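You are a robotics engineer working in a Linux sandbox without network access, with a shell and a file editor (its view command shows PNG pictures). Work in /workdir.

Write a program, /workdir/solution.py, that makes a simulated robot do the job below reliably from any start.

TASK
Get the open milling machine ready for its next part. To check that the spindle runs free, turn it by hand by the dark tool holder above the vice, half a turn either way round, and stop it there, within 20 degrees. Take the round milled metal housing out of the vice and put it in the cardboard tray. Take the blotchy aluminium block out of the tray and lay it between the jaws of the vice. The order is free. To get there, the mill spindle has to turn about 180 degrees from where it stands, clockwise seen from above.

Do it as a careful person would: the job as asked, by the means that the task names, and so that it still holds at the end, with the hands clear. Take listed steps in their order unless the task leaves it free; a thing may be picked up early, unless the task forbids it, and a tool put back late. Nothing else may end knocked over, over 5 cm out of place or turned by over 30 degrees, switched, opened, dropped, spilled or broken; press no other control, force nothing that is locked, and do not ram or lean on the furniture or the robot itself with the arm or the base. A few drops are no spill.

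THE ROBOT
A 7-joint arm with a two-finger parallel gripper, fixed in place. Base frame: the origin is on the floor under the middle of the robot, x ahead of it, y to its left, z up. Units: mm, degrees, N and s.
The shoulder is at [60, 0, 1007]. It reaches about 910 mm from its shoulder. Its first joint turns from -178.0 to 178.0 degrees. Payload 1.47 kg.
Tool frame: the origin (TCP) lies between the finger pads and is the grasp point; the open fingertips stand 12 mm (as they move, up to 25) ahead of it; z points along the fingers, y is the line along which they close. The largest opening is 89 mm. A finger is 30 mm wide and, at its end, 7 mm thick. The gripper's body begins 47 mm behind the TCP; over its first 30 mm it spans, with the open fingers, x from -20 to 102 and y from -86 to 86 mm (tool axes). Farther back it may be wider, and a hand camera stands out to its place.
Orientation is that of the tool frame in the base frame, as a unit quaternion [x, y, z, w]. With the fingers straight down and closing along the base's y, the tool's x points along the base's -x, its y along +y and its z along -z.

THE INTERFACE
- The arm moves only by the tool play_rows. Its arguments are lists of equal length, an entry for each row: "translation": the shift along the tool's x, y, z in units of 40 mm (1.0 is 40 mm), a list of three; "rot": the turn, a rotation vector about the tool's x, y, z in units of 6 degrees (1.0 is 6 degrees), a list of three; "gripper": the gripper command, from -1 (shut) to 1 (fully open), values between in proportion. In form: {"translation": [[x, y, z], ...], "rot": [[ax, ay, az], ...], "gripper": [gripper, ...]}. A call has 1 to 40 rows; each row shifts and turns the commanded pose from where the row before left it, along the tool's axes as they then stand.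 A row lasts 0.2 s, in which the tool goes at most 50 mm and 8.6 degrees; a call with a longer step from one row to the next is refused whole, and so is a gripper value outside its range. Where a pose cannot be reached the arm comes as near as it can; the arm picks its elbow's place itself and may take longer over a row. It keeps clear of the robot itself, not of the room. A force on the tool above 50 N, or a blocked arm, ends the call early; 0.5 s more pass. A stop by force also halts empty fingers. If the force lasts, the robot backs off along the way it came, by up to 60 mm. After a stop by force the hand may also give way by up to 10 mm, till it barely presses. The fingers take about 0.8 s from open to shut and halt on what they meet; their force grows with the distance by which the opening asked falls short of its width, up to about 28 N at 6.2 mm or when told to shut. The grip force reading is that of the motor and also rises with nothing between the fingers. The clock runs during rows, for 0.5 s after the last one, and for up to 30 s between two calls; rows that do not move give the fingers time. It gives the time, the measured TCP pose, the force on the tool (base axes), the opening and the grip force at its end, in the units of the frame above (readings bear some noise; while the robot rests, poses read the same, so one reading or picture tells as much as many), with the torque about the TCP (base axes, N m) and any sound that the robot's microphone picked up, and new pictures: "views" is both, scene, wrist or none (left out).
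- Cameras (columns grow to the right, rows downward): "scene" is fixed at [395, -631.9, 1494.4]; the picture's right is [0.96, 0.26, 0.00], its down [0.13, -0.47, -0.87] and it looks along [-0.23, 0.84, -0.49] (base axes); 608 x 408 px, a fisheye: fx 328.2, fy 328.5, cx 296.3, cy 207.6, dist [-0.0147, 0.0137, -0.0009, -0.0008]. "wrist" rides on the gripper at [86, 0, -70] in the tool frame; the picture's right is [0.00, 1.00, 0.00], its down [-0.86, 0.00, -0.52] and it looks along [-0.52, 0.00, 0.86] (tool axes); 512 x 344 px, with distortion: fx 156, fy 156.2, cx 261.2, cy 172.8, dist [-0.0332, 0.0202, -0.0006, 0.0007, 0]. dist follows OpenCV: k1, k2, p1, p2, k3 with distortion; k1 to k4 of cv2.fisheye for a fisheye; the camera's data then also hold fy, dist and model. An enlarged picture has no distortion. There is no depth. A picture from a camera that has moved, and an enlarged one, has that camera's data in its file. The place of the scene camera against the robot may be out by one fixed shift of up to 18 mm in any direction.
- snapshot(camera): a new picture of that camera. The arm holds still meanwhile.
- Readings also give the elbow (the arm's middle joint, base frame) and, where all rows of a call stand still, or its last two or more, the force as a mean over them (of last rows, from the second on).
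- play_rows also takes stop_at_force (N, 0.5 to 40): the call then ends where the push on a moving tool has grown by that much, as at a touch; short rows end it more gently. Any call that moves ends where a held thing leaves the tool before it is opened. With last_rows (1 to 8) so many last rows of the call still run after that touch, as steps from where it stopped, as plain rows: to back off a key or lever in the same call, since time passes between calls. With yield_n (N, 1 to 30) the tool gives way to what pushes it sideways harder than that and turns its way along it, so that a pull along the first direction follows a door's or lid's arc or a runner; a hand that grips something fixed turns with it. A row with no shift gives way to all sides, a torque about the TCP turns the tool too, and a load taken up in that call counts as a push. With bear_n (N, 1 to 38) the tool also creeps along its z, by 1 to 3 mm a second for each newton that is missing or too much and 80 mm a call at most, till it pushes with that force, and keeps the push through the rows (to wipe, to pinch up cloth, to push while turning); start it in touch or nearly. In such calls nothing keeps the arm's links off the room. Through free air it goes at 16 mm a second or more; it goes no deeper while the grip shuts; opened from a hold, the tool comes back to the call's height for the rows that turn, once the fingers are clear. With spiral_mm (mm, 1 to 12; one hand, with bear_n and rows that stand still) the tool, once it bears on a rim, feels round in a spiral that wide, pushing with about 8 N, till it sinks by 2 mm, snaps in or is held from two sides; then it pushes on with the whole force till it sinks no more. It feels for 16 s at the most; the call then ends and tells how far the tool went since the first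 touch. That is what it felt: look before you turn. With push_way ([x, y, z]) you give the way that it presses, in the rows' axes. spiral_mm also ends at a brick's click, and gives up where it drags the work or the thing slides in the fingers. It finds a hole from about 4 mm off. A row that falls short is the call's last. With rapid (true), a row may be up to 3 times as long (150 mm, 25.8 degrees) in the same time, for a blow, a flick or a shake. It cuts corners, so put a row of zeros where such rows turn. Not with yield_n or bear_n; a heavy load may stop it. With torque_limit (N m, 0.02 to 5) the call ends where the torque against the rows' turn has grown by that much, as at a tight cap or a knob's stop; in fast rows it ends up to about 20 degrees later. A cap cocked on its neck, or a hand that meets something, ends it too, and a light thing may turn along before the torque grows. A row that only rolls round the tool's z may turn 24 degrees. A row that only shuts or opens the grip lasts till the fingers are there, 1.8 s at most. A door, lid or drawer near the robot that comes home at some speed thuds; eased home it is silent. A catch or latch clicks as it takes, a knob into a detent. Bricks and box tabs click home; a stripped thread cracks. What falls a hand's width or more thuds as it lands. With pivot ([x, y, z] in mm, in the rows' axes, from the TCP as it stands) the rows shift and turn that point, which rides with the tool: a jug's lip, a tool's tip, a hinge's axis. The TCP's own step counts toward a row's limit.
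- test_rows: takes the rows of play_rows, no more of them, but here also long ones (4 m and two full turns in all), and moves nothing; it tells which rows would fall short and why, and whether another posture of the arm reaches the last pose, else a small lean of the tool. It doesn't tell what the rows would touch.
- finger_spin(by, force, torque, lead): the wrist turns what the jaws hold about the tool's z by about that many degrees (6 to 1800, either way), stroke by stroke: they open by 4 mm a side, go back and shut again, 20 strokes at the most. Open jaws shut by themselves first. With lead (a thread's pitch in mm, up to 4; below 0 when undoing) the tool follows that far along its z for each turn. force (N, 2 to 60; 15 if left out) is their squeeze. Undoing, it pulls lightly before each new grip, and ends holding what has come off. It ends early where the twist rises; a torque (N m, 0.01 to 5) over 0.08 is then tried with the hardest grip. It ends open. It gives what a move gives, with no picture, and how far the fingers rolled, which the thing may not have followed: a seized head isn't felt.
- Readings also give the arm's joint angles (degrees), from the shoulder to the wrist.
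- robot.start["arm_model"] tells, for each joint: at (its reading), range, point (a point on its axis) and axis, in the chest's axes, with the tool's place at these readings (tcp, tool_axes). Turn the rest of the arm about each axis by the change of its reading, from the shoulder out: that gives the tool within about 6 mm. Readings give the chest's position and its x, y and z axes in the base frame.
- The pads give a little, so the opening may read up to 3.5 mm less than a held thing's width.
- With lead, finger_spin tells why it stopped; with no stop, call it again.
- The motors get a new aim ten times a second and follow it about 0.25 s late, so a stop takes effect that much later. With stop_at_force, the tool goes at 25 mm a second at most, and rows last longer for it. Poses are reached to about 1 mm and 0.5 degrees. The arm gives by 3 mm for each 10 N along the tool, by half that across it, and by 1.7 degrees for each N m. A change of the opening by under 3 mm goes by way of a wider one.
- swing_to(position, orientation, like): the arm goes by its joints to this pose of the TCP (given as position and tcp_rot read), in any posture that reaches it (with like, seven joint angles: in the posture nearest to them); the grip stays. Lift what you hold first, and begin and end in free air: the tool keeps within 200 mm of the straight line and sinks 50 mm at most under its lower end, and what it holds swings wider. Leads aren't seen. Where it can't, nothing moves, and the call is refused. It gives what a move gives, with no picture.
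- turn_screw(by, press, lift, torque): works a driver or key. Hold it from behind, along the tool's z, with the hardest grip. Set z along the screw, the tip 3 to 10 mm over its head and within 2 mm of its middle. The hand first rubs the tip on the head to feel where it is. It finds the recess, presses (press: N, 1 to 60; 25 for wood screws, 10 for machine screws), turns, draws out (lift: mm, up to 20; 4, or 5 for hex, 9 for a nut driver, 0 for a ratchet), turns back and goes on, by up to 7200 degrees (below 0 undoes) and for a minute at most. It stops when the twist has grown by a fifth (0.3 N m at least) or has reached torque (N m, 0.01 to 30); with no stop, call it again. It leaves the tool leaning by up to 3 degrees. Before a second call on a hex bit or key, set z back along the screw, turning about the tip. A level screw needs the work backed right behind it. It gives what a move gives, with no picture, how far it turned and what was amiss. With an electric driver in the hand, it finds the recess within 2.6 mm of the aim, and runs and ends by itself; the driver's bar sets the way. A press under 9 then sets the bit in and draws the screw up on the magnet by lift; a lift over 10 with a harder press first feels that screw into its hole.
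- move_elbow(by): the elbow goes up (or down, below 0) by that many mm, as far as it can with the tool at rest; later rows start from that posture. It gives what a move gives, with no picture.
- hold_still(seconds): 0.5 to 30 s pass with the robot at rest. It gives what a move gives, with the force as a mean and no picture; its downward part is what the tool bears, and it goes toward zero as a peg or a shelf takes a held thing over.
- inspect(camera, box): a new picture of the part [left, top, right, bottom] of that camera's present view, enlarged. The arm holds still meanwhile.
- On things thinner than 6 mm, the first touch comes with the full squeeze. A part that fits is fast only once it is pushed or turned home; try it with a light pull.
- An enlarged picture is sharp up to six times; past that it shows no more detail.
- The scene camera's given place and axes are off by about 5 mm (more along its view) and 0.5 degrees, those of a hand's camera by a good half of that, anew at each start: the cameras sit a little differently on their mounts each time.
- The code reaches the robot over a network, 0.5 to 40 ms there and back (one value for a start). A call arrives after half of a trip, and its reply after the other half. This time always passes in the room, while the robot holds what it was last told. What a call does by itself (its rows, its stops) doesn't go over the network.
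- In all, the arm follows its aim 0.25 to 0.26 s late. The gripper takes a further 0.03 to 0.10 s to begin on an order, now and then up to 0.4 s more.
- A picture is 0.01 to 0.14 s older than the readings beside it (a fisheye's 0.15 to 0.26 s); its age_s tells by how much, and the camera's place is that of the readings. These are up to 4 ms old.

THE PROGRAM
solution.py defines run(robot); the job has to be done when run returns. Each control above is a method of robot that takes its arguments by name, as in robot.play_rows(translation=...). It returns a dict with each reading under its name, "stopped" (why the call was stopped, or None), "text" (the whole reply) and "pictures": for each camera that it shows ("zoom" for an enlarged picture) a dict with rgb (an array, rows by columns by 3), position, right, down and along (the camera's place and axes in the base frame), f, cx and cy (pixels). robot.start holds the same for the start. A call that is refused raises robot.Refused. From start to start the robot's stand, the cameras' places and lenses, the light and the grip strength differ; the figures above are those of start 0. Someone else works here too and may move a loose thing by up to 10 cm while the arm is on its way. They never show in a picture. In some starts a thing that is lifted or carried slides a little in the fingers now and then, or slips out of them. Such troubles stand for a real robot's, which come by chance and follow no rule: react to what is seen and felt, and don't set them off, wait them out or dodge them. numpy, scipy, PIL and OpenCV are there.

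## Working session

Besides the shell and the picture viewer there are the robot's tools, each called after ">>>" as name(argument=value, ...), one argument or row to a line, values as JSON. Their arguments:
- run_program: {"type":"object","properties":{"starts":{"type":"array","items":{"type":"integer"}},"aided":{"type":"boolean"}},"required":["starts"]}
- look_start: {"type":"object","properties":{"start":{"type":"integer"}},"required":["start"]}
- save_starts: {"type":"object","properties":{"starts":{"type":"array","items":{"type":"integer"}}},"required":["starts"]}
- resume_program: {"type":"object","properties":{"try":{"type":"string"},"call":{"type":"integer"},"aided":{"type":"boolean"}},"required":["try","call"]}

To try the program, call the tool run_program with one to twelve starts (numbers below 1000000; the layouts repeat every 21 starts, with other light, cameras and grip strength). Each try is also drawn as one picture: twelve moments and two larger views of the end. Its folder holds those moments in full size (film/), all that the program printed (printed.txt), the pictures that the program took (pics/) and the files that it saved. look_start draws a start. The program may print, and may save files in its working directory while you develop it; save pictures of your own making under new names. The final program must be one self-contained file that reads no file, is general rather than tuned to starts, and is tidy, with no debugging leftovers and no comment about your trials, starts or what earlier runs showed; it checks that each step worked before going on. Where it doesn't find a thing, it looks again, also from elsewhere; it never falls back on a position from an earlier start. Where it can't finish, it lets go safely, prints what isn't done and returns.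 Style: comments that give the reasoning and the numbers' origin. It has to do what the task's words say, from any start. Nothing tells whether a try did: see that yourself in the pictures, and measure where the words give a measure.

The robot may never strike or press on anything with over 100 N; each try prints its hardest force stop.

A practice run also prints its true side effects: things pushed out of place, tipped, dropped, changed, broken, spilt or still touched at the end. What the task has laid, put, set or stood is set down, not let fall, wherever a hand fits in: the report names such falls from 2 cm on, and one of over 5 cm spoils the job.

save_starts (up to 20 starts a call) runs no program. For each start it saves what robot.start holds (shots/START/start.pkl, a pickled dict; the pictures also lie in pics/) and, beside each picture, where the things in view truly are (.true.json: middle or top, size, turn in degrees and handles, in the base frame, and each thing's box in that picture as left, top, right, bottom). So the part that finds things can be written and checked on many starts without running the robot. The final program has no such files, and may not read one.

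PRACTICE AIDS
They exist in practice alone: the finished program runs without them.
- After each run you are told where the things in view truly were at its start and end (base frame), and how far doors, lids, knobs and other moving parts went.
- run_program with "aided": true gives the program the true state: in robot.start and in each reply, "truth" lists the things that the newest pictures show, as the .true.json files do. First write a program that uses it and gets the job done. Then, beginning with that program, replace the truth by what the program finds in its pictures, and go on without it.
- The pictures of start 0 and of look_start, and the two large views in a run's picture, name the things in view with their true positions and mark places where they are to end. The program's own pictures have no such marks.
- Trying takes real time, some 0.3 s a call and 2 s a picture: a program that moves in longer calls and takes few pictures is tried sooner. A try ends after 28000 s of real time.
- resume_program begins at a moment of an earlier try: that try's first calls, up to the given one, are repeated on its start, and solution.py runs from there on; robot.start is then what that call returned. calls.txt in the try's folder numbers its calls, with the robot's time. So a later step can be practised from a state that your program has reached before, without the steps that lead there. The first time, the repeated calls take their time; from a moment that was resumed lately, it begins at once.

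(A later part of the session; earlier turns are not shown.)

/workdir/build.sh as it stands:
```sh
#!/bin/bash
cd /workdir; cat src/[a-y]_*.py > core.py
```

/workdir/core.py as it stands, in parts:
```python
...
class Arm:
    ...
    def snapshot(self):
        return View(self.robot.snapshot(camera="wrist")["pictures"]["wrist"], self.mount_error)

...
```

```bash
cd /workdir; cat src/c_parts.py; cat src/d_other.py; sed -n 296,305p src/f_job.py
```

```text
# ---------------------------------------------------------------- the loose parts

def arc(centre, radius, gap=0.0, depth=0.0):
    """Points and normals on a circle about a place on the first axis; the gap is where lug and cup join."""
    count = int(np.radians(360 - gap) * radius / 2.5)
    angles = gap / 2 + (360 - gap) * (np.arange(count) + 0.5) / count + (180 if centre else 0)
    normals = np.array([heading(a) for a in angles])
    return np.hstack([np.array([centre, 0, -depth]) + radius * normals, normals])


def sides(half_length, half_width, start, end):
    """Points and normals on a rectangle's sides, from start to end mm beyond each corner."""
    rows = []
    for azimuth, distance, half in zip((0, 90, 180, 270), (half_length, half_width) * 2,
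                                       (half_width, half_length) * 2):
        for along in np.arange(half + end, max(half + start, 0), -3.0):
            rows += [np.r_[distance * heading(azimuth) + along * heading(azimuth + way), heading(azimuth)]
                     for way in (90, -90)]
    return np.array(rows)


@dataclass
class Part:
    """A flat part, in a frame whose origin is the middle of its top face."""
    name: str
    height: float
    edges: np.ndarray       # a row of place and normal for each point where an edge shows from above
    blanks: np.ndarray      # the same for points where none should: this rules out chance lines
    symmetry: int           # the least turn that leaves the outline the same
    least_fit: float        # a fit below this is taken for chance
    grip_step: int          # the hand may come from every so many degrees round the part
    grip_width: float       # the width across which it is best held

    @property
    def underside(self):
        return self.edges[:, :3] * [1, 1, 0] - UP * self.height


# The housing is a cup, 50 mm across, with a bore in its floor and a pierced lug on its side.
# Inside it all edges run round the bore.
HOUSING = Part("housing", 17.0,
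               np.vstack([arc(0, 25.2, gap=30), arc(0, 4.9, depth=8.0), arc(34, 7.1, gap=90), arc(34, 4.4)]),
               np.array([np.r_[r * heading(a), heading(a + 90)] for r in range(6, 25, 2) for a in range(r, 360, 20)]),
               symmetry=360, least_fit=0.6, grip_step=10, grip_width=50.4)
# The block is 64 by 56 mm; its top is plain and its edges end at its corners.
BLOCK = Part("block", 19.0, sides(32, 28, -40, -2),
             np.vstack([sides(32, 28, 3, 12)] + [sides(32 - d, 28 - d, -40, 0)[::3] for d in range(4, 24, 3)]),
             symmetry=180, least_fit=0.7, grip_step=90, grip_width=64.0)


def flat(vectors):
    """The first two coordinates as complex numbers."""
    return vectors[:, 0] + 1j * vectors[:, 1]


def edge_field(view, plan):
    """Edges on a plan as complex numbers: the angle is twice the normal's, the size tends to 1."""
    colours = cv2.GaussianBlur(view.sample(plan.points, view.log_colours()), (0, 0), 0.8 / plan.step)
    down, right = np.gradient(colours, plan.step, axis=(0, 1))
    squares = np.nan_to_num(right + 1j * down) ** 2
    return (squares.mean(2) / (np.abs(squares).mean(2) + FAINT_EDGE ** 2)).astype(np.complex64)


def outline_guesses(view, part, near, half, height_range):
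    """Level frames at which a part's outline runs along edges of the picture, the best first."""
    plan = Plan(Frame.level(near, 0), half + 50, 1.0)
    field = edge_field(view, plan)
    spectrum = fft.fft2(field, [fft.next_fast_len(len(field))] * 2)
    marks = np.vstack([part.edges, part.blanks])
    weights = np.r_[np.full(len(part.edges), 1 / len(part.edges)),
                    np.full(len(part.blanks), -0.5 / len(part.blanks))]
    inner = np.linalg.norm(plan.points - near, axis=-1) <= half

    # On the plan, a part that lies nearer to the camera looks larger.  Steps of 3 % in size and
    # 4 degrees in turn keep the outline within the 1 mm or so over which an edge is spread.
    low, high = np.log((view.position[2] - near[2]) / (view.position[2] - np.array(height_range)))
    azimuths, guesses = np.arange(0, part.symmetry, 4), []
    for scale in np.exp(np.linspace(low, high, 2 + int((high - low) / 0.03))):
        matches = []
        for spin in np.exp(1j * np.radians(azimuths)):
            cells = np.round(flat(marks) * spin * scale / plan.step)
            template = np.zeros_like(spectrum)
            np.add.at(template, (cells.imag.astype(int), cells.real.astype(int)),
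                      weights * (flat(marks[:, 3:]) * spin) ** 2)
            matches.append(fft.ifft2(spectrum * fft.fft2(template).conj()).real[:len(field), :len(field)])
        for column, row, value in peaks(np.max(matches, 0) * inner, 0.15, 9, 2):
            origin = view.position + (plan.place(column, row) - view.position) / scale
            azimuth = azimuths[np.argmax([match[row, column] for match in matches])]
            guesses.append((value, Frame.level(origin, azimuth)))
    return [frame for _, frame in sorted(guesses, key=lambda item: -item[0])]


def fit_outline(view, part, frame, outermost):
    """Draw a part's outline onto the nearest edges; gives its frame and how well it fits (up to 1)."""
    colours = cv2.GaussianBlur(view.log_colours(), (0, 0), 1.0)
    for reach in (3.0, 2.5, 2.0, 1.5, 1.2, 1.0, 1.0):
        offsets = np.linspace(-reach, reach, 25)
        points, normals = frame.at(part.edges[:, :3]), part.edges[:, 3:] @ frame.axes.T
        probes = points[:, None] + offsets[:, None] * normals[:, None]
        slope = np.gradient(view.sample(probes, colours), offsets, axis=1)
        slope = np.nan_to_num(np.sqrt((slope ** 2).mean(2)))
        liking = slope * (1 - 0.5 * (offsets / reach) ** 2)
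        if outermost and reach > 1.5:
            crests = slope == ndimage.maximum_filter1d(slope, 3, axis=1, mode="constant", cval=np.inf)
            clear = slope > np.maximum(FAINT_EDGE, 0.4 * slope.max(1, keepdims=True))
            liking = liking + crests * clear * 10 * (offsets + 2 * reach)
        found = np.arange(len(probes)), liking.argmax(1)
        seen = np.clip(slope[found] / FAINT_EDGE - 0.5, 0, 1)

        # Each point belongs in the plane through the camera and the edge found beside it.
        planes = np.cross(probes[found] - view.position, np.cross(frame.axes[:, 2], normals))
        planes /= np.linalg.norm(planes, axis=1, keepdims=True)
        gaps = ((view.position - points) * planes).sum(1)
        weight = seen / (1 + (2 * gaps / reach) ** 2)
        slopes = np.hstack([planes, np.cross(points - frame.origin, planes)]) * weight[:, None]
        # Tilt shows but weakly from above: lying level counts like an edge 12 mm from the middle.
        levelling = 12.0 * np.cross(frame.axes[:, 2], UP)[:2]
        step = np.linalg.lstsq(np.vstack([slopes, 12.0 * np.eye(6)[3:5], 0.05 * np.eye(6)]),
                               np.r_[gaps * weight, levelling, np.zeros(6)], rcond=None)[0]
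        frame = Frame(frame.origin + step[:3], turn(np.degrees(step[3:])) @ frame.axes)

    plan = Plan(frame, 50, 1.0)
    cells = part.blanks[:, 1::-1].T / plan.step + plan.middle
    stray = ndimage.map_coordinates(edge_field(view, plan), cells, order=1) / flat(part.blanks[:, 3:]) ** 2
    fit_outline.parts = seen.mean(), np.mean(np.abs(gaps) < 0.5), np.mean(np.abs(gaps) < 0.8), np.clip(stray.real, 0, 1).mean()  # DEV
    return frame, float(np.mean(seen * (np.abs(gaps) < 0.5)) - np.clip(stray.real, 0, 1).mean())


def find_part(view, part, near, half, height_range):
    """The frame of a part whose top is within half a width of a point and in a range of heights."""
    # A rim has two edges close together, so each guess is also fitted to the outermost ones.
    fits = [fit_outline(view, part, guess, outermost)
            for guess in outline_guesses(view, part, near, half, height_range)[:5] for outermost in (False, True)]
    fits = [fit for fit in fits if height_range[0] - 3 < fit[0].origin[2] < height_range[1] + 3]
    frame, quality = max(fits, key=lambda fit: fit[1], default=(None, 0.0))
    find_part.score = quality  # DEV
    return frame if quality > part.least_fit else None


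def change_between(before, after):
    """Round each pixel, the share that differs from an earlier picture taken from the same pose."""
    # Only detail counts, for the arm's soft shadows come and go.
    old, new = (cv2.GaussianBlur(view.shade(), (0, 0), 0.8) - cv2.GaussianBlur(view.shade(), (0, 0), 12)
                for view in (before, after))
    # Poses repeat to 1 mm and 0.5 degrees, which is 2 pixels; a part is some 20 pixels across.
    excess = np.maximum(new - ndimage.maximum_filter(old, 5), ndimage.minimum_filter(old, 5) - new)
    return cv2.GaussianBlur(np.float32(excess > 1.6 * FAINT_EDGE), (0, 0), 5)


def novelty(changes, points):
    """How surely something has come or gone at a 2-D array of points: it must show in two views."""
    shares = np.sort([np.nan_to_num(view.sample(points, share)) for view, share in changes], 0)
    return np.sqrt(shares[-1] * shares[-2])


# ---------------------------------------------------------------- the tray

@dataclass
class Tray:
    frame: Frame            # origin in the middle of the floor, first axis along it, away from the robot
    length: float           # as far as it was seen

    def holds(self, point):
        along, across, _ = self.frame.local(point)
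        return abs(along) < self.length / 2 and abs(across) < TRAY_WIDTH / 2


def cardboard(view, points):
    """Which of the points show the tray's orange-brown inside."""
    tints = np.nan_to_num(view.sample(points, view.tints()))
    return (tints[..., 0] > 0.42) & (tints[..., 1] > 0.22)


def cardboard_patches(view, height):
    """The places on a level plane covered by the largest cardboard patch and by all of them, or None."""
    plan = Plan(Frame.level([*view.position[:2], height], 0), 2.5 * (view.position[2] - height), 2.0)
    # Buttons, hoses and reflections of the same colour are narrower than 14 mm or under 80 cm2.
    labels, _ = ndimage.label(ndimage.binary_opening(cardboard(view, plan.points), np.ones((7, 7))))
    areas = np.bincount(labels.ravel(), minlength=2)[1:] * plan.step ** 2
    if areas.max() < 8000:
        return None
    return plan.points[labels == areas.argmax() + 1], plan.points[labels > 0]


def find_tray(view, height):
    """The tray in a view from above it, or None; its known width tells the height of its rim."""
    patches = cardboard_patches(view, height)
    if patches is None:
        return None
    centre, (length, width), azimuth = cv2.minAreaRect(patches[0][:, :2].astype(np.float32))
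    if width > length:
        length, width, azimuth = width, length, azimuth + 90
    scale = TRAY_WIDTH / width
    if length < 1.15 * width or not 0.6 < scale < 1.6:
        return None
    outward = azimuth_of(centre)
    strip = Frame.level([*centre, height], outward + wrap(azimuth - outward, 180))
    rim = view.position + (strip.origin - view.position) * scale
    floor = Frame(rim - UP * TRAY_DEPTH, strip.axes)
    # The end walls are white, so the ends seen are the floor's.  The fingers may cut its picture
    # in two: whatever lies in line belongs to it.
    in_line = patches[1][np.abs(strip.local(patches[1])[:, 1]) < 0.4 * width] - view.position
    along = floor.local(view.position + in_line * (floor.origin - view.position)[2] / in_line[0, 2])[:, 0]
    return Tray(Frame(floor.at((along.min() + along.max()) / 2, 0, 0), floor.axes), np.ptp(along))


def free_spot(view, tray):
    """The place on the tray's middle line that lies farthest from whatever is in it, or None."""
    plan = Plan(tray.frame, tray.length / 2, 2.0)
    inside = (np.abs(tray.frame.local(plan.points)[..., 0]) < tray.length / 2 - 4)
    room = ndimage.distance_transform_edt(cardboard(view, plan.points) & inside)[plan.middle] * plan.step
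    # 70 mm all round takes the housing's lug and the open fingers; more is no better than nearness.
    worth = np.minimum(room, 85) - 0.02 * np.linalg.norm(plan.points[plan.middle, :, :2], axis=1)
    return plan.points[plan.middle, worth.argmax()] if room[worth.argmax()] > 70 else None


# ---------------------------------------------------------------- the spindle

@dataclass
class CutterSighting:
    eye: np.ndarray
    way: np.ndarray         # towards where the cutter vanishes behind the tool holder
    turn: float             # counter-clockwise; it repeats with each flute


def sight_cutter(view, near):
    """The golden cutter, sought on an upright plane through a point, or None."""
    facing = heading(azimuth_of(near - view.position))
    plan = Plan(Frame(near, np.column_stack([np.cross(facing, UP), UP, -facing])), 90, 0.25)
    red, green = np.moveaxis(np.nan_to_num(view.sample(plan.points, view.tints())), -1, 0)
    labels, _ = ndimage.label((green > 0.3) & (red < 1.6 * green))     # the coolant nozzle is redder
    pitch = FLUTE_LEAD / FLUTES
    for label, (rows, _) in enumerate(ndimage.find_objects(labels), 1):
        if (rows.stop - rows.start) * plan.step < pitch + 3:
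            continue
        # One pitch of the flutes, from 3 mm below the top: they make the middle line wiggle once.
        depths = np.arange(3, 3 + pitch, plan.step)
        piece = labels[rows.stop - 1 - np.round(depths / plan.step).astype(int)] == label
        if not 0.7 < piece.sum(1).mean() * plan.step / (2 * CUTTER_RADIUS) < 1.4:
            continue
        middles = piece @ np.arange(piece.shape[1]) / piece.sum(1)
        wiggle = np.mean((middles - middles.mean()) * np.exp(-2j * np.pi * depths / pitch))
        top = np.nonzero(labels[:, int(middles.mean())] == label)[0].max()
        way = plan.place(middles.mean(), top) - view.position
        return CutterSighting(view.position, way / np.linalg.norm(way), np.degrees(np.angle(wiggle)) / FLUTES)
    return None


def nut_centre(sightings, near):
    """The middle of the tool holder's nut, on the upright line that the lines of sight meet."""
    across = np.array([heading(azimuth_of(sighting.way) + 90)[:2] for sighting in sightings])
    offsets = [(sighting.eye - near)[:2] @ normal for sighting, normal in zip(sightings, across)]
    # One view gives no distance; a weak pull towards the first guess stands in for it.
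    axis = near[:2] + np.linalg.lstsq(np.vstack([across, 0.03 * np.eye(2)]), np.r_[offsets, 0, 0], rcond=None)[0]
    eye, way = sightings[-1].eye, sightings[-1].way
    lower_edge = eye + way * (np.linalg.norm(axis - eye[:2]) - NUT_RADIUS) / np.linalg.norm(way[:2])
    return np.array([*axis, lower_edge[2] + NUT_GRIP_HEIGHT])
                self.travel(self.drawn_in(pose))
                if arm.move(pose, touch=8):         # beyond the route, the way is felt
                    arm.move(arm.pose.moved(-40 * heading(bearing)))
                return True
        return False

    def examine(self, part, top, half, spread):
        """A part whose top is near a point (within half a width, and a spread in height), or None."""
        view = self.arm.zoom(top, half + 43)
        found = find_part(view, part, top, half, (top[2] - spread, top[2] + spread))
```

```bash
cd /workdir; cat src/b_vice.py; cat dev2.py; cat exm.py; ls runs | tail; ./build.sh; cp core.py solution.py
```

```text
# ---------------------------------------------------------------- the vice

def blue_patches(view):
    """Places of blue-grey patches, the likeliest to be the vice's painted body first."""
    rgb = cv2.GaussianBlur(view.rgb.astype(np.float32), (0, 0), 1.5) + 8.0
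    blueness = np.log(rgb[..., 2] / rgb[..., 0])
    blueness -= np.median(blueness)          # most of the room is grey: cancels the colour cast
    labels, count = ndimage.label(blueness > 0.16)
    found = []
    for label in range(1, count + 1):
        rows, columns = np.nonzero(labels == label)
        way = view.ray((columns.mean(), rows.mean()))
        if len(rows) < 20 or way[2] > -0.25:
            continue
        place = view.on_level(way, np.mean(WORK_HEIGHTS))
        distance = np.linalg.norm(place - view.position)
        area = len(rows) * (distance / view.focal[0]) ** 2 * (way @ view.axes[:, 2]) ** 3
        # The body's front shows some 40 cm2 of a dull blue; hoses and screens are more vivid.
        oddness = abs(np.log(area / 4000.0)) + 4 * max(0.0, blueness[rows, columns].mean() - 0.35)
        if distance < 1100 and oddness < 2.5:
            found.append((oddness, place))
    return [place for _, place in sorted(found, key=lambda item: item[0])]


def dark_spots(view, plan):
    """Centres of socket-sized spots that are darker than all their surroundings."""
    shade = cv2.GaussianBlur(view.sample(plan.points, view.shade()), (0, 0), 1.0 / plan.step)
    reach = 1.75 * SCREW_RADIUS / plan.step
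    ring = np.min([shifted(shade, *(reach * heading(a)[:2])) for a in range(0, 360, 30)], 0)
    core = cv2.GaussianBlur(shade, (0, 0), 1.5 / plan.step)
    spots = []
    for column, row, _ in peaks(ring - core, 0.1, int(reach), 30):
        # The centroid of what is darker than halfway gives a fraction of a pixel.
        ys, xs = np.mgrid[-int(reach):int(reach) + 1, -int(reach):int(reach) + 1]
        patch = cv2.getRectSubPix(shade, xs.shape, (float(column), float(row)))
        depth = (ring[row, column] - patch) / (ring[row, column] - core[row, column])
        weight = np.clip(np.nan_to_num(2 * depth - 0.5), 0, 1) * (np.hypot(xs, ys) <= reach)
        if weight.sum() > 0:
            spots.append(plan.place(column + np.average(xs, weights=weight),
                                    row + np.average(ys, weights=weight)))
    return spots


def vice_from_screws(left, right):
    frame = Frame.level((left + right) / 2, azimuth_of(left - right) - 90)
    return Frame(frame.at(SCREW_SETBACK, 0, -JAW_HEIGHT), frame.axes)


def screws_of(vice):
    return vice.at([[-SCREW_SETBACK, side * SCREW_SPACING / 2, JAW_HEIGHT] for side in (1, -1)])


def jaw_is_plain(view, shade, vice):
    """Whether the fixed jaw's top is smooth but for two solid sockets, as lettering and buttons are not."""
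    plan = Plan(Frame(screws_of(vice).mean(0), vice.axes), 45, 0.5)
    values = cv2.GaussianBlur(view.sample(plan.points, shade), (0, 0), 1.2 / plan.step)
    x, y, _ = np.moveaxis(plan.frame.local(plan.points), -1, 0)
    from_socket = np.hypot(x, np.abs(y) - SCREW_SPACING / 2) / SCREW_RADIUS
    top = (x > -13) & (x < 6) & (from_socket > 2)       # a part in the vice may overlap the rest
    roughness = np.percentile(np.nan_to_num(np.hypot(*np.gradient(values, plan.step))[top]), 80)
    contrast = (np.percentile(values[(from_socket > 1.5) & (from_socket < 2)], 20)
                - np.percentile(values[from_socket < 0.5], 80))
    return contrast > 7 * roughness                     # more than the top changes over 7 mm


def jaw_outline_seen(view, shade, vice):
    """The share of the jaws' seven edges that show within 3.5 mm of where they belong."""
    gap, side = JAW_GAP / 2, JAW_WIDTH / 2
    front, back = -gap - FIXED_JAW_DEPTH, gap + MOVING_JAW_DEPTH
    lines = [((x, -side), (x, side), 0) for x in (front, -gap, gap)]
    lines += [((x0, y), (x1, y), 1) for y in (-side, side) for x0, x1 in ((front, -gap), (gap, back))]
    offsets, support = np.arange(-3.5, 3.6, 0.5), []
    for start, end, across in lines:
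        line = np.linspace(vice.at(*start, JAW_HEIGHT), vice.at(*end, JAW_HEIGHT), 16)
        profiles = view.sample(line[:, None] + offsets[:, None] * vice.axes[:, across], shade)
        slopes = np.nan_to_num(np.gradient(profiles, offsets, axis=1))
        support.append(np.abs(np.median(slopes, 0)).max())
    return float(np.mean(np.clip(np.array(support) / FAINT_EDGE, 0, 1)))


def supposed_vices(view, near, half):
    """A vice for each pair of dark spots within half a width of a point.

    Rectified on any level plane, the screws show as two dark spots; their known
    spacing then gives the true height.  The fixed jaw faces the robot.
    """
    for pair in combinations(dark_spots(view, Plan(Frame.level(near, 0), half, half / 250)), 2):
        scale = SCREW_SPACING / max(np.linalg.norm(pair[0] - pair[1]), 1.0)
        left, right = (view.position + (spot - view.position) * scale for spot in pair)
        yield vice_from_screws(*((left, right) if np.cross(right, left)[2] > 0 else (right, left)))


def recognise_vice(view, near):
    """The vice within 200 mm of a point, or None.  From afar all of its jaws must show."""
    shade = view.shade()
    fits = [(jaw_outline_seen(view, shade, vice), vice) for vice in supposed_vices(view, near, 200)
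            if WORK_HEIGHTS[0] < vice.origin[2] < WORK_HEIGHTS[1] and jaw_is_plain(view, shade, vice)]
    seen, vice = max(fits, key=lambda fit: fit[0], default=(0, None))
    return vice if seen > 0.8 else None


def track_vice(view, known):
    """The vice as one more view places it, or None if that is not where it was seen before."""
    shade = view.shade()
    fits = [vice for vice in supposed_vices(view, screws_of(known).mean(0), 90)
            if np.linalg.norm(vice.origin - known.origin) < 40 and abs(wrap(vice.azimuth - known.azimuth)) < 8
            and jaw_outline_seen(view, shade, vice) > 0.6]      # from close by, some edges are out of view
    return min(fits, key=lambda vice: np.linalg.norm(vice.origin - known.origin), default=None)


def calibrate(sightings, vice):
    """Fit the vice's place and the camera mount's error to the screws as seen from several sides."""
    def unpack(x):
        return Frame.level(vice.origin + x[:3], vice.azimuth + x[3]), x[4:]

    def misfit(x):
        frame, error = unpack(x)
        screws, terms = screws_of(frame), []
        for picture, pixels in sightings:
            view = View(picture, error)
            mm_per_pixel = np.linalg.norm(screws[0] - view.position) / view.focal[0]
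            terms.append((view.project(screws) - pixels).ravel() * mm_per_pixel / 0.3)
        # A sighting is good to 0.3 mm; the mount is said to be off by about 3 mm and 0.3 degrees.
        return np.concatenate(terms + [error[:3] / 3.0, error[3:] / 0.3])

    fit = least_squares(misfit, np.zeros(10), loss="soft_l1")
    return *unpack(fit.x), 0.3 * float(np.sqrt(np.mean(fit.fun[:-6] ** 2)))



# ---- dev harness: lets go of the part on purpose somewhere on the route, to practise the recovery
import pickle, random
def run(robot):
    job = Job(robot); arm = job.arm
    random.seed(int(abs(robot.start["position"][0]) * 1000 + robot.start["pictures"]["wrist"]["rgb"].sum()) + SEED)
    attempt(job.find_bearings, 3)
    job.nut = job.vice.at(0, 0, 325)
    drops = {"left": DROPS}
    plain = job.travel
    def travel(goal):
        if not (arm.carrying and drops["left"]):
            return plain(goal)
        start, end = arm.pose.at_height(job.travel_height), goal.at_height(job.travel_height)
        if np.linalg.norm(start.origin - end.origin) <= 60:
            return plain(goal)
        else:
            drops["left"] -= 1
            way = [start, *job.route(job.drawn_in(start), job.drawn_in(end)), end, goal]
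        rows, last, us = [], arm.pose, []
        for g in way:
            shift, rotation = last.local(g.origin), turn_between(last.axes, g.axes)
            count = max(1, int(np.ceil(max(np.linalg.norm(shift) / SPEED, np.linalg.norm(rotation) / TURN_SPEED) / ROW_TIME)))
            rows += [(shift @ turn(rotation * i / count) / count, rotation / count) for i in range(count)]
            us += [job.vice.local(last.origin + (g.origin - last.origin) * i / count)[0] for i in range(count)]
            last = g
        ok = [i for i in range(1, min(len(rows), 38)) if not any(AVOID[0] < u < AVOID[1] for u in us[i:i + 4])]
        ok = [i for i in ok if i < len(rows) - 6]
        k = random.choice(ok or [1])
        rows = rows[:k + 2]
        grip = [-1.0] * k + [2 * (arm.width + 12) / FULL_OPENING - 1] * (len(rows) - k)
        arm.reading = robot.play_rows(translation=[(s / ROW_SHIFT).tolist() for s, _ in rows], rot=[(r / ROW_TURN).tolist() for _, r in rows], gripper=grip)
        arm.carrying = False
        arm.grip(FULL_OPENING)
        raise Slipped("DROP")
    job.travel = travel
    def pick(part, frame, plain_pick=job.pick):
        return plain_pick(part, frame)
    try:
        if WHAT == "housing":
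            job.note_surroundings(); job.choose_spot()
            job.transfer(HOUSING, job.vice.origin, job.lower_into_tray, job.lies_in_tray)
            drops["left"] = DROPS
            job.load()
        else:
            drops["left"] = 0
            job.unload()
            drops["left"] = DROPS
            job.load()
    except Trouble as t:
        print("FAILED", t, arm.reading["time"])
    pickle.dump(dict(vice=(job.vice.origin, job.vice.axes), err=arm.mount_error), open("state.pkl", "wb"))
# montage of examine dumps: run:time ...
import sys,pickle,glob,numpy as np
from PIL import Image,ImageDraw
ims=[]
for a in sys.argv[1:]:
    run,t=a.split(':'); fs=sorted(glob.glob(f'runs/{run}/ex_*.pkl'))
    f=min(fs,key=lambda f:abs(float(f[-10:-4])-float(t)))
    d=pickle.load(open(f,'rb')); im=Image.fromarray(np.uint8(255*(d[0]['rgb']/255.)**0.8)).resize((410,275))
    ImageDraw.Draw(im).text((3,3),f'{run} {f[-10:-4]} {d[2]} {d[6]:.2f}',fill=(255,0,0)); ims.append(im)
M=Image.new('RGB',(410*min(3,len(ims)),275*((len(ims)+2)//3)))
for k,i in enumerate(ims): M.paste(i,(k%3*410,k//3*275))
M.save('m.png')
025_start1
025_start19
025_start22
026_start0
026_start1
026_start2
026_start40
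027_start0
027_start1
027_start2
```

>>> run_program(
  starts=[108,109,110,111,112,113,114,124],
)

```text
start 108: the program ran to its end; ended at 190 s after 131 calls; force stops 0; side effects: none; picture: runs/028_start108/film.png
truly, at the start (base frame, mm): mill spindle middle [431.0, 361.0, 1273.0], turned to 0.0 degrees (shut 0.0, open 360.0); milled metal housing middle [426.0, 356.0, 944.0], turned -135.0 degrees; cardboard tray middle [218.0, -491.0, 886.0], turned -136.0 degrees; tarnished aluminium block middle [197.0, -469.0, 873.0], turned -135.0 degrees; machine vice top [431.0, 361.0, 930.0], turned -135.0 degrees
truly, at the end (base frame, mm): mill spindle middle [431.0, 361.0, 1272.0], turned to 179.7 degrees (shut 0.0, open 360.0); milled metal housing middle [278.0, -551.0, 871.0], turned 134.0 degrees; cardboard tray middle [218.0, -491.0, 886.0], turned -136.0 degrees; tarnished aluminium block middle [432.0, 362.0, 940.0], turned -45.0 degrees; machine vice top [431.0, 361.0, 930.0], turned -135.0 degrees; vice jaw middle [470.0, 399.0, 935.0], slid to 0.0 (shut 0.0, open 19.0)
truly, parts that move: mill spindle turns from 0 (shut) to 360 (open) degrees: 0 at the start, 0 to 179.7 on the way, 179.7 at the end; console run button slides from 0 (shut) to 2 (open) mm: -0 at the start, -0 to -0 on the way, -0 at the end; vice jaw slides from 0 (shut) to 19 (open) mm: 0 at the start, 0 to 0 on the way, 0 at the end; spindle head slides from 0 (shut) to 250 (open) mm: 0 at the start, 0 to 1 on the way, 1 at the end
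vice [432.1 360.9 929. ] 44.7 5 0.11
nut [ -1.   0. 326.]
turned 180 185
tray [-750. -457.  -66.] 438
  confirm 0.83 miss 0.3 dz -1.6
found housing [ 1. -0. 20.] -180 tilt 1 0.83 t 105.2
grasp [ 1. -0. 30.] 0 51.0 0.96 dz -0.5
touch -0.5
tray [-749. -457.  -64.] 435
  confirm 0.98 miss 0.5 dz -2.1
found housing [-750. -548.  -51.] 89 tilt 1 0.98 t 146.2
tray [-749. -457.  -62.] 433
  confirm 0.98 miss 0.5 dz -1.0
found block [-750. -426.  -49.] 0 tilt 3 0.98 t 152.3
grasp [-750. -429.  -40.] -90 63.9 0.96 dz 2.1
touch 2.1
  confirm 0.94 miss 0.4 dz -1.6
found block [ 1.  0. 20.] 90 tilt 1 0.94 t 186.2
The machine is ready.
189.9

start 109: the program ran to its end; ended at 194 s after 131 calls; force stops 0; side effects: none; picture: runs/028_start109/film.png
truly, at the start (base frame, mm): mill spindle middle [502.0, 290.0, 1273.0], turned to 0.0 degrees (shut 0.0, open 360.0); milled metal housing middle [497.0, 285.0, 944.0], turned -135.0 degrees; cardboard tray middle [289.0, -561.0, 886.0], turned -136.0 degrees; tarnished aluminium block middle [268.0, -540.0, 873.0], turned -135.0 degrees; machine vice top [502.0, 290.0, 930.0], turned -135.0 degrees; screen console middle [362.0, -237.0, 902.0], turned -135.0 degrees; console run button middle [346.0, -361.0, 940.0], slid to -0.0 (shut 0.0, open 2.0); braided console lead middle [213.0, -222.0, 845.0]
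truly, at the end (base frame, mm): mill spindle middle [502.0, 290.0, 1272.0], turned to 179.4 degrees (shut 0.0, open 360.0); cardboard tray middle [289.0, -561.0, 886.0], turned -136.0 degrees; tarnished aluminium block middle [504.0, 292.0, 940.0], turned -45.0 degrees; machine vice top [502.0, 290.0, 930.0], turned -135.0 degrees; vice jaw middle [541.0, 329.0, 935.0], slid to 0.0 (shut 0.0, open 19.0)
truly, parts that move: mill spindle turns from 0 (shut) to 360 (open) degrees: 0 at the start, 0 to 179.4 on the way, 179.4 at the end; console run button slides from 0 (shut) to 2 (open) mm: -0 at the start, -0 to -0 on the way, -0 at the end; vice jaw slides from 0 (shut) to 19 (open) mm: 0 at the start, 0 to 0 on the way, 0 at the end; vice valve turns from 0 (shut) to 90 (open) degrees: 0 at the start, 0 to 0 on the way, 0 at the end; spindle head slides from 0 (shut) to 250 (open) mm: 0 at the start, 0 to 1.1 on the way, 1.1 at the end
vice [501.8 289.6 928.4] 45.1 5 0.2
nut [ -2.  -0. 327.]
turned 180 186
tray [-754. -452.  -63.] 437
  confirm 0.91 miss 0.3 dz -1.4
found housing [ 1. -0. 21.] 180 tilt 1 0.91 t 108.3
grasp [ 2. -1. 31.] -10 50.5 0.9 dz -0.6
touch -2.8
tray [-753. -450.  -59.] 429
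  confirm 0.95 miss 0.4 dz -4.3
found housing [-753. -543.  -52.] 99 tilt 1 0.95 t 150.0
tray [-754. -450.  -59.] 429
  confirm 0.97 miss 0.2 dz 1.4
found block [-754. -420.  -46.] 0 tilt 3 0.97 t 156.0
grasp [-753. -422.  -39.] -90 63.7 0.96 dz -0.6
touch 2.2
  confirm 0.94 miss 0.1 dz -1.0
found block [ 3. -0. 20.] 90 tilt 1 0.94 t 190.2
The machine is ready.
193.9

start 110: the program ran to its end; ended at 193 s after 131 calls; force stops 0; side effects: none; picture: runs/028_start110/film.png
truly, at the start (base frame, mm): mill spindle middle [467.0, 325.0, 1273.0], turned to 0.0 degrees (shut 0.0, open 360.0); milled metal housing middle [462.0, 320.0, 944.0], turned -135.0 degrees; cardboard tray middle [253.0, -526.0, 886.0], turned -136.0 degrees; tarnished aluminium block middle [233.0, -505.0, 873.0], turned -135.0 degrees; machine vice top [467.0, 325.0, 930.0], turned -135.0 degrees; screen console middle [327.0, -201.0, 902.0], turned -135.0 degrees; console run button middle [311.0, -325.0, 940.0], slid to -0.0 (shut 0.0, open 2.0); braided console lead middle [178.0, -187.0, 845.0]
truly, at the end (base frame, mm): mill spindle middle [467.0, 325.0, 1272.0], turned to 179.4 degrees (shut 0.0, open 360.0); milled metal housing middle [310.0, -583.0, 871.0], turned 145.0 degrees; cardboard tray middle [254.0, -526.0, 886.0], turned -136.0 degrees; tarnished aluminium block middle [468.0, 326.0, 940.0], turned -45.0 degrees; machine vice top [467.0, 325.0, 930.0], turned -135.0 degrees; vice jaw middle [505.0, 364.0, 935.0], slid to 0.0 (shut 0.0, open 19.0); cycle start button middle [-18.0, 407.0, 1290.0], slid to -0.0 (shut 0.0, open 4.0)
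truly, parts that move: mill spindle turns from 0 (shut) to 360 (open) degrees: 0 at the start, 0 to 179.4 on the way, 179.4 at the end; console run button slides from 0 (shut) to 2 (open) mm: -0 at the start, -0 to -0 on the way, -0 at the end; vice jaw slides from 0 (shut) to 19 (open) mm: 0 at the start, 0 to 0 on the way, 0 at the end; vice valve turns from 0 (shut) to 90 (open) degrees: 0 at the start, 0 to 0 on the way, 0 at the end; cycle start button slides from 0 (shut) to 4 (open) mm: -0 at the start, -0 to -0 on the way, -0 at the end; spindle head slides from 0 (shut) to 250 (open) mm: 0 at the start, 0 to 1 on the way, 1 at the end
vice [467.3 325.6 928.7] 44.9 5 0.14
nut [  1.  -0. 326.]
turned 180 178
tray [-752. -453.  -64.] 437
  confirm 0.88 miss 0.5 dz -1.1
found housing [ 1. -0. 20.] 180 tilt 3 0.88 t 105.4
grasp [ 2. -0. 31.] -10 50.9 0.93 dz -0.2
touch 8.0
tray [-751. -453.  -63.] 434
  confirm 0.96 miss 0.1 dz -1.9
found housing [-751. -541.  -51.] 100 tilt 0 0.96 t 146.5
tray [-751. -453.  -63.] 434
  confirm 0.98 miss 0.8 dz -0.4
found block [-751. -422.  -49.] 0 tilt 3 0.98 t 152.8
grasp [-752. -425.  -40.] -89 63.5 0.96 dz 2.1
touch 1.8
  confirm 0.94 miss 0.2 dz -0.9
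found block [ 2. -0. 19.] 90 tilt 1 0.94 t 188.6
The machine is ready.
192.5

start 111: the program ran to its end; ended at 188 s after 131 calls; force stops 0; side effects: none; picture: runs/028_start111/film.png
truly, at the start (base frame, mm): mill spindle middle [431.0, 361.0, 1273.0], turned to 0.0 degrees (shut 0.0, open 360.0); milled metal housing middle [426.0, 355.0, 944.0], turned -135.0 degrees; cardboard tray middle [218.0, -491.0, 886.0], turned -136.0 degrees; tarnished aluminium block middle [197.0, -469.0, 873.0], turned -135.0 degrees; machine vice top [431.0, 361.0, 930.0], turned -135.0 degrees; screen console middle [292.0, -166.0, 902.0], turned -135.0 degrees; console run button middle [276.0, -290.0, 940.0], slid to -0.0 (shut 0.0, open 2.0)
truly, at the end (base frame, mm): mill spindle middle [431.0, 361.0, 1272.0], turned to 179.0 degrees (shut 0.0, open 360.0); milled metal housing middle [274.0, -551.0, 871.0], turned 134.0 degrees; cardboard tray middle [218.0, -491.0, 886.0], turned -136.0 degrees; tarnished aluminium block middle [431.0, 362.0, 940.0], turned -44.0 degrees; machine vice top [431.0, 361.0, 930.0], turned -135.0 degrees; vice jaw middle [470.0, 399.0, 935.0], slid to 0.0 (shut 0.0, open 19.0)
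truly, parts that move: mill spindle turns from 0 (shut) to 360 (open) degrees: 0 at the start, 0 to 179 on the way, 179 at the end; console run button slides from 0 (shut) to 2 (open) mm: -0 at the start, -0 to -0 on the way, -0 at the end; vice jaw slides from 0 (shut) to 19 (open) mm: 0 at the start, 0 to 0 on the way, 0 at the end; spindle head slides from 0 (shut) to 250 (open) mm: 0 at the start, 0 to 0.9 on the way, 0.9 at the end
vice [430.6 360.1 929.2] 45.2 5 0.1
nut [  2.  -0. 325.]
turned 180 173
tray [-754. -449.  -64.] 435
  confirm 0.85 miss 0.7 dz -0.9
found housing [ 1. -1. 20.] 180 tilt 2 0.85 t 103.9
grasp [ 3. -0. 30.] 0 50.6 0.96 dz -1.0
touch -1.4
tray [-753. -448.  -61.] 430
  confirm 0.95 miss 0.4 dz -0.2
found housing [-758. -538.  -50.] 89 tilt 1 0.95 t 145.0
tray [-754. -448.  -61.] 432
  confirm 0.98 miss 0.1 dz 1.2
found block [-754. -418.  -48.] 0 tilt 3 0.98 t 151.1
grasp [-754. -423.  -40.] -89 64.0 0.96 dz 0.8
touch 8.9
  confirm 0.92 miss 0.3 dz -0.7
found block [ 0.  1. 19.] 90 tilt 1 0.92 t 184.2
The machine is ready.
187.6

start 112: the program ran to its end; ended at 195 s after 131 calls; force stops 0; side effects: none; picture: runs/028_start112/film.png
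truly, at the start (base frame, mm): mill spindle middle [502.0, 290.0, 1273.0], turned to 0.0 degrees (shut 0.0, open 360.0); milled metal housing middle [497.0, 285.0, 944.0], turned -135.0 degrees; cardboard tray middle [289.0, -561.0, 886.0], turned -136.0 degrees; tarnished aluminium block middle [268.0, -540.0, 873.0], turned -135.0 degrees; machine vice top [502.0, 290.0, 930.0], turned -135.0 degrees; screen console middle [362.0, -237.0, 902.0], turned -135.0 degrees; console run button middle [346.0, -361.0, 940.0], slid to -0.0 (shut 0.0, open 2.0); braided console lead middle [213.0, -222.0, 845.0]
truly, at the end (base frame, mm): mill spindle middle [502.0, 290.0, 1272.0], turned to 178.9 degrees (shut 0.0, open 360.0); milled metal housing middle [347.0, -622.0, 871.0], turned 143.0 degrees; cardboard tray middle [289.0, -561.0, 886.0], turned -136.0 degrees; tarnished aluminium block middle [501.0, 290.0, 940.0], turned -45.0 degrees; machine vice top [502.0, 290.0, 930.0], turned -135.0 degrees; vice jaw middle [541.0, 329.0, 935.0], slid to 0.0 (shut 0.0, open 19.0); cycle start button middle [18.0, 371.0, 1290.0], slid to -0.0 (shut 0.0, open 4.0)
truly, parts that move: mill spindle turns from 0 (shut) to 360 (open) degrees: 0 at the start, -0.2 to 179 on the way, 178.9 at the end; console run button slides from 0 (shut) to 2 (open) mm: -0 at the start, -0 to -0 on the way, -0 at the end; vice jaw slides from 0 (shut) to 19 (open) mm: 0 at the start, 0 to 0 on the way, 0 at the end; vice valve turns from 0 (shut) to 90 (open) degrees: 0 at the start, 0 to 0 on the way, 0 at the end; spindle head slides from 0 (shut) to 250 (open) mm: 0 at the start, 0 to 0.9 on the way, 0.9 at the end; cycle start button slides from 0 (shut) to 4 (open) mm: -0 at the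 start, -0 to -0 on the way, -0 at the end
vice [501.3 290.1 929. ] 45.1 5 0.12
nut [  0.  -0. 326.]
turned 180 188
tray [-752. -453.  -64.] 436
  confirm 0.87 miss 0.4 dz -1.8
found housing [ 1. -0. 20.] 180 tilt 1 0.87 t 106.1
grasp [ 2. -2. 30.] -10 51.2 0.93 dz -1.0
touch -2.7
tray [-752. -452.  -61.] 432
  confirm 0.96 miss 0.4 dz 0.3
found housing [-754. -543.  -49.] 98 tilt 1 0.96 t 147.6
tray [-753. -452.  -62.] 434
  confirm 0.97 miss 0.1 dz 1.7
found block [-753. -421.  -47.] 0 tilt 3 0.97 t 154.3
grasp [-752. -426.  -39.] -89 63.9 0.96 dz 0.7
touch 2.6
  confirm 0.94 miss 0.0 dz 1.4
found block [-1.  0. 21.] 90 tilt 1 0.94 t 191.8
The machine is ready.
195.4

start 113: the program ran to its end; ended at 189 s after 131 calls; force stops 0; side effects: none; picture: runs/028_start113/film.png
truly, at the start (base frame, mm): mill spindle middle [467.0, 325.0, 1273.0], turned to 0.0 degrees (shut 0.0, open 360.0); milled metal housing middle [462.0, 320.0, 944.0], turned -135.0 degrees; cardboard tray middle [253.0, -526.0, 886.0], turned -136.0 degrees; tarnished aluminium block middle [233.0, -505.0, 873.0], turned -135.0 degrees; machine vice top [467.0, 325.0, 930.0], turned -135.0 degrees; screen console middle [327.0, -201.0, 902.0], turned -135.0 degrees; console run button middle [311.0, -325.0, 940.0], slid to -0.0 (shut 0.0, open 2.0); braided console lead middle [178.0, -187.0, 845.0]
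truly, at the end (base frame, mm): mill spindle middle [467.0, 325.0, 1272.0], turned to 179.1 degrees (shut 0.0, open 360.0); milled metal housing middle [311.0, -584.0, 871.0], turned 144.0 degrees; cardboard tray middle [253.0, -526.0, 886.0], turned -136.0 degrees; tarnished aluminium block middle [467.0, 327.0, 940.0], turned -45.0 degrees; machine vice top [467.0, 325.0, 930.0], turned -135.0 degrees; vice jaw middle [505.0, 364.0, 935.0], slid to 0.0 (shut 0.0, open 19.0); cycle start button middle [-18.0, 407.0, 1290.0], slid to -0.0 (shut 0.0, open 4.0)
truly, parts that move: mill spindle turns from 0 (shut) to 360 (open) degrees: 0 at the start, 0 to 179.1 on the way, 179.1 at the end; console run button slides from 0 (shut) to 2 (open) mm: -0 at the start, -0 to -0 on the way, -0 at the end; vice jaw slides from 0 (shut) to 19 (open) mm: 0 at the start, 0 to 0 on the way, 0 at the end; vice valve turns from 0 (shut) to 90 (open) degrees: 0 at the start, 0 to 0 on the way, 0 at the end; cycle start button slides from 0 (shut) to 4 (open) mm: -0 at the start, -0 to -0 on the way, -0 at the end; spindle head slides from 0 (shut) to 250 (open) mm: 0 at the start, 0 to 0.9 on the way, 0.9 at the end
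vice [466.4 325.8 928.8] 45.0 5 0.32
nut [  4.  -0. 324.]
turned 180 188
tray [-753. -450.  -64.] 437
  confirm 0.82 miss 0.8 dz -3.5
found housing [ 1. -1. 19.] 180 tilt 2 0.82 t 103.2
grasp [ 2. -1. 30.] -10 51.2 0.9 dz 1.0
touch -2.3
tray [-752. -450.  -61.] 431
  confirm 0.95 miss 0.2 dz -2.5
found housing [-752. -540.  -51.] 99 tilt 1 0.95 t 144.4
tray [-751. -450.  -61.] 432
  confirm 0.97 miss 0.3 dz -1.8
found block [-752. -420.  -50.] 0 tilt 3 0.97 t 150.6
grasp [-753. -424.  -39.] -90 63.4 0.96 dz 3.2
touch 2.5
  confirm 0.95 miss 0.1 dz -0.7
found block [ 2.  1. 20.] 90 tilt 1 0.95 t 184.8
The machine is ready.
188.5

start 114: the program ran to its end; ended at 191 s after 131 calls; force stops 0; side effects: none; picture: runs/028_start114/film.png
truly, at the start (base frame, mm): mill spindle middle [431.0, 361.0, 1273.0], turned to 0.0 degrees (shut 0.0, open 360.0); milled metal housing middle [426.0, 356.0, 944.0], turned -135.0 degrees; cardboard tray middle [218.0, -491.0, 886.0], turned -136.0 degrees; tarnished aluminium block middle [197.0, -469.0, 873.0], turned -135.0 degrees; machine vice top [431.0, 361.0, 930.0], turned -135.0 degrees
truly, at the end (base frame, mm): milled metal housing middle [277.0, -550.0, 871.0], turned 135.0 degrees; cardboard tray middle [218.0, -491.0, 886.0], turned -136.0 degrees; tarnished aluminium block middle [430.0, 358.0, 940.0], turned -45.0 degrees; machine vice top [431.0, 361.0, 930.0], turned -135.0 degrees; vice jaw middle [470.0, 399.0, 935.0], slid to 0.0 (shut 0.0, open 19.0)
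truly, parts that move: mill spindle turns from 0 (shut) to 360 (open) degrees: 0 at the start, -0.3 to 178.5 on the way, 178.5 at the end; console run button slides from 0 (shut) to 2 (open) mm: -0 at the start, -0 to -0 on the way, -0 at the end; vice jaw slides from 0 (shut) to 19 (open) mm: 0 at the start, 0 to 0 on the way, 0 at the end; spindle head slides from 0 (shut) to 250 (open) mm: 0 at the start, 0 to 0.9 on the way, 0.9 at the end
vice [430.8 360.9 929.3] 45.0 5 0.2
nut [  1.  -0. 325.]
turned 180 183
tray [-752. -452.  -65.] 437
  confirm 0.78 miss 0.3 dz -2.1
found housing [ 1. -1. 20.] 180 tilt 1 0.78 t 106.0
grasp [ 2. -1. 30.] 0 50.8 0.97 dz -0.1
touch -2.2
tray [-751. -452.  -63.] 434
  confirm 0.94 miss 0.3 dz 0.8
found housing [-753. -543.  -48.] 90 tilt 1 0.94 t 147.1
tray [-751. -452.  -61.] 433
  confirm 0.97 miss 0.3 dz -0.8
found block [-752. -421.  -49.] 0 tilt 3 0.97 t 153.1
grasp [-753. -426.  -40.] -90 63.6 0.96 dz 1.8
touch 5.4
  confirm 0.94 miss 0.0 dz -1.4
found block [-2. -1. 18.] 90 tilt 1 0.94 t 187.3
The machine is ready.
190.8

start 124: the program ran to its end; ended at 209 s after 158 calls; force stops 0; side effects: none; picture: runs/028_start124/film.png
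truly, at the start (base frame, mm): milled metal housing middle [250.0, 603.0, 944.0], turned -90.0 degrees; cardboard tray middle [701.0, -143.0, 886.0], turned -91.0 degrees; tarnished aluminium block middle [671.0, -142.0, 873.0], turned -90.0 degrees; machine vice top [250.0, 610.0, 930.0], turned -90.0 degrees; console run button middle [600.0, 40.0, 940.0], slid to -0.0 (shut 0.0, open 2.0); screen console middle [524.0, 139.0, 902.0], turned -90.0 degrees; braided console lead middle [408.0, 44.0, 845.0]
truly, at the end (base frame, mm): milled metal housing middle [779.0, -146.0, 871.0], turned -164.0 degrees; cardboard tray middle [701.0, -143.0, 886.0], turned -91.0 degrees; tarnished aluminium block middle [250.0, 612.0, 940.0], turned 0.0 degrees; machine vice top [250.0, 610.0, 930.0], turned -90.0 degrees; vice valve middle [-150.0, 320.0, 1070.0], turned to 0.0 degrees (shut 0.0, open 90.0); vice jaw middle [250.0, 665.0, 935.0], slid to 0.0 (shut 0.0, open 19.0); coolant reservoir lid middle [-150.0, 287.0, 826.0], turned to -0.0 degrees (shut 0.0, open 92.0)
truly, parts that move: console run button slides from 0 (shut) to 2 (open) mm: -0 at the start, -0 to -0 on the way, -0 at the end; vice jaw slides from 0 (shut) to 19 (open) mm: 0 at the start, 0 to 0 on the way, 0 at the end; coolant reservoir lid turns from 0 (shut) to 92 (open) degrees: -0 at the start, -0 to -0 on the way, -0 at the end; mill spindle turns from 0 (shut) to 360 (open) degrees: 0 at the start, 0 to 178.8 on the way, 178.8 at the end; spindle head slides from 0 (shut) to 250 (open) mm: 0 at the start, 0 to 1 on the way, 1 at the end; vice valve turns from 0 (shut) to 90 (open) degrees: 0 at the start, 0 to 0 on the way, 0 at the end
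vice [250.1 610.5 929.1] 90.0 5 0.1
nut [ -0.   0. 326.]
turned 179 183
tray [-752. -452.  -65.] 436
  confirm 0.79 miss 0.4 dz -1.0
found housing [ 1. -0. 21.] 180 tilt 2 0.79 t 126.0
grasp [ 4. -0. 30.] -21 51.0 0.91 dz -1.7
touch -2.4
tray [-751. -452.  -62.] 433
  confirm 0.93 miss 0.1 dz -1.7
found housing [-753. -537.  -50.] 106 tilt 0 0.93 t 165.7
tray [-752. -452.  -64.] 435
  confirm 0.97 miss 0.8 dz -0.2
found block [-752. -421.  -49.] 0 tilt 3 0.97 t 171.3
grasp [-752. -426.  -39.] -90 63.5 0.96 dz 2.3
touch 10.8
  confirm 0.95 miss 0.0 dz 0.4
found block [ 1.  0. 20.] -90 tilt 1 0.95 t 204.3
The machine is ready.
209.1
```

```bash
cd /workdir; ls runs/028_start124; tail -22 runs/028_start124/calls.txt | cut -c1-400; echo; tail -22 runs/028_start111/calls.txt | cut -c1-400
```

```text
calls.txt
ex_0124.5.pkl
ex_0126.0.pkl
ex_0131.8.pkl
ex_0164.3.pkl
ex_0165.7.pkl
ex_0170.0.pkl
ex_0171.3.pkl
ex_0178.7.pkl
ex_0203.1.pkl
ex_0204.3.pkl
film
film.png
pics
printed.txt
solution.py
137 178.7 s inspect
138 180.8 s play_rows
139 182.9 s play_rows
140 183.7 s play_rows
141 185.2 s play_rows
142 186.1 s play_rows
143 192.8 s play_rows
144 194.3 s play_rows
145 195.2 s play_rows
146 196.3 s hold_still
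147 198.1 s play_rows
148 199.0 s play_rows
149 199.7 s play_rows
150 201.0 s play_rows
151 202.3 s play_rows
152 203.1 s play_rows
153 203.1 s inspect
154 204.3 s play_rows
155 204.4 s inspect
156 205.7 s play_rows
157 208.4 s play_rows
158 209.1 s swing_to

110 158.8 s inspect
111 161.2 s play_rows
112 163.1 s play_rows
113 163.8 s play_rows
114 165.3 s play_rows
115 166.2 s play_rows
116 173.4 s play_rows
117 174.7 s play_rows
118 176.0 s play_rows
119 177.1 s hold_still
120 178.4 s play_rows
121 179.3 s play_rows
122 180.1 s play_rows
123 181.4 s play_rows
124 182.3 s play_rows
125 183.0 s play_rows
126 183.0 s inspect
127 184.2 s play_rows
128 184.2 s inspect
129 185.5 s play_rows
130 186.8 s play_rows
131 187.6 s swing_to
```

```bash
cd /workdir; cat > solution.py <<'EOF'
import numpy as np
from scipy.spatial.transform import Rotation
def run(robot):
    print(robot.start["text"][:700])
    r = robot.hold_still(seconds=1.0)
    print(r["position"], r["ft_force"], r["wrist_torque"], r["grip_width"])
    robot.snapshot(camera="wrist")
    robot.inspect(camera="wrist", box=[160,100,360,260])
    R = Rotation.from_quat(r["tcp_rot"]).as_matrix()
    for i in range(7):
        r = robot.play_rows(translation=[(R.T @ [0,0,-2/40]).tolist(), [0,0,0],[0,0,0],[0,0,0]], rot=[[0,0,0]]*4, gripper=[-1]*4)
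        print(r["position"], r["ft_force"], r["wrist_torque"], r["grip_width"], r["stopped"])
EOF
```

```text
(no output)
```

>>> resume_program(
  try="028_start124",
  call=145,
)

```text
start 124: the program ran to its end; ended at 206 s after 10 calls; force stops 0; side effects: spare is still touched; picture: runs/029_start124/film.png
truly, at the start (base frame, mm): milled metal housing middle [250.0, 603.0, 944.0], turned -90.0 degrees; cardboard tray middle [701.0, -143.0, 886.0], turned -91.0 degrees; tarnished aluminium block middle [671.0, -142.0, 873.0], turned -90.0 degrees; machine vice top [250.0, 610.0, 930.0], turned -90.0 degrees; console run button middle [600.0, 40.0, 940.0], slid to -0.0 (shut 0.0, open 2.0); screen console middle [524.0, 139.0, 902.0], turned -90.0 degrees; braided console lead middle [408.0, 44.0, 845.0]
truly, at the end (base frame, mm): milled metal housing middle [779.0, -146.0, 871.0], turned -164.0 degrees; cardboard tray middle [701.0, -143.0, 886.0], turned -91.0 degrees; tarnished aluminium block middle [249.0, 612.0, 941.0], turned 0.0 degrees; machine vice top [250.0, 610.0, 930.0], turned -90.0 degrees; vice jaw middle [250.0, 665.0, 935.0], slid to 0.0 (shut 0.0, open 19.0)
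truly, parts that move: console run button slides from 0 (shut) to 2 (open) mm: -0 at the start, -0 to -0 on the way, -0 at the end; vice jaw slides from 0 (shut) to 19 (open) mm: 0 at the start, 0 to 0 on the way, 0 at the end
time: 195.2
position: [250.0, 613.4, 965.8]
tcp_rot: [0.68, 0.678, 0.196, -0.199]
ft_force: [-0.4, 0.4, -1.2]
wrist_torque: [0.01, 0.05, -0.02]
grip_width: 63.8
finger_force: 27.7
joint angles: [61.5, 15.6, 10.6, 110.0, 18.2, 24.7, -33.5]
elbow: [112.5, 117.6, 1278.7]
joints allow a turn about the tool's z of: [220.0, -190.0]
chest position: [0.0, -0.1, 1007.0]
chest axes: [[1.0, 0.0, 0.0], [0.0, 1.0, 0.0], [0.0, 0.0, 1.0]]
stopped in row 2: the force on the tool changed by as much as was asked; the commanded pose now lies on the row's line, as far along as the tool got
[250.1, 613.5, 966.2] [0.2, -0.1, -2.3] [0.01, 0.0, -0.01] 63.8
[249.5, 613.5, 965.6] [1.3, 0.1, 1.4] [-0.07, -0.02, 0.01] 63.8 None
[249.5, 613.5, 965.6] [0.1, -1.1, 4.0] [-0.19, 0.03, 0.0] 63.8 None
[249.5, 613.7, 965.3] [0.4, -0.9, 6.0] [-0.27, 0.03, 0.02] 63.8 None
[249.4, 614.6, 964.3] [0.5, -1.3, 7.0] [-0.27, 0.03, -0.01] 63.8 None
[249.5, 614.8, 963.3] [0.4, 1.8, 8.7] [-0.24, 0.02, 0.01] 63.8 None
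[249.5, 615.1, 962.1] [1.2, 2.6, 9.3] [-0.29, 0.07, 0.03] 63.8 None
[249.5, 615.3, 959.7] [0.3, 3.8, 9.0] [-0.21, 0.04, 0.01] 63.8 None
```

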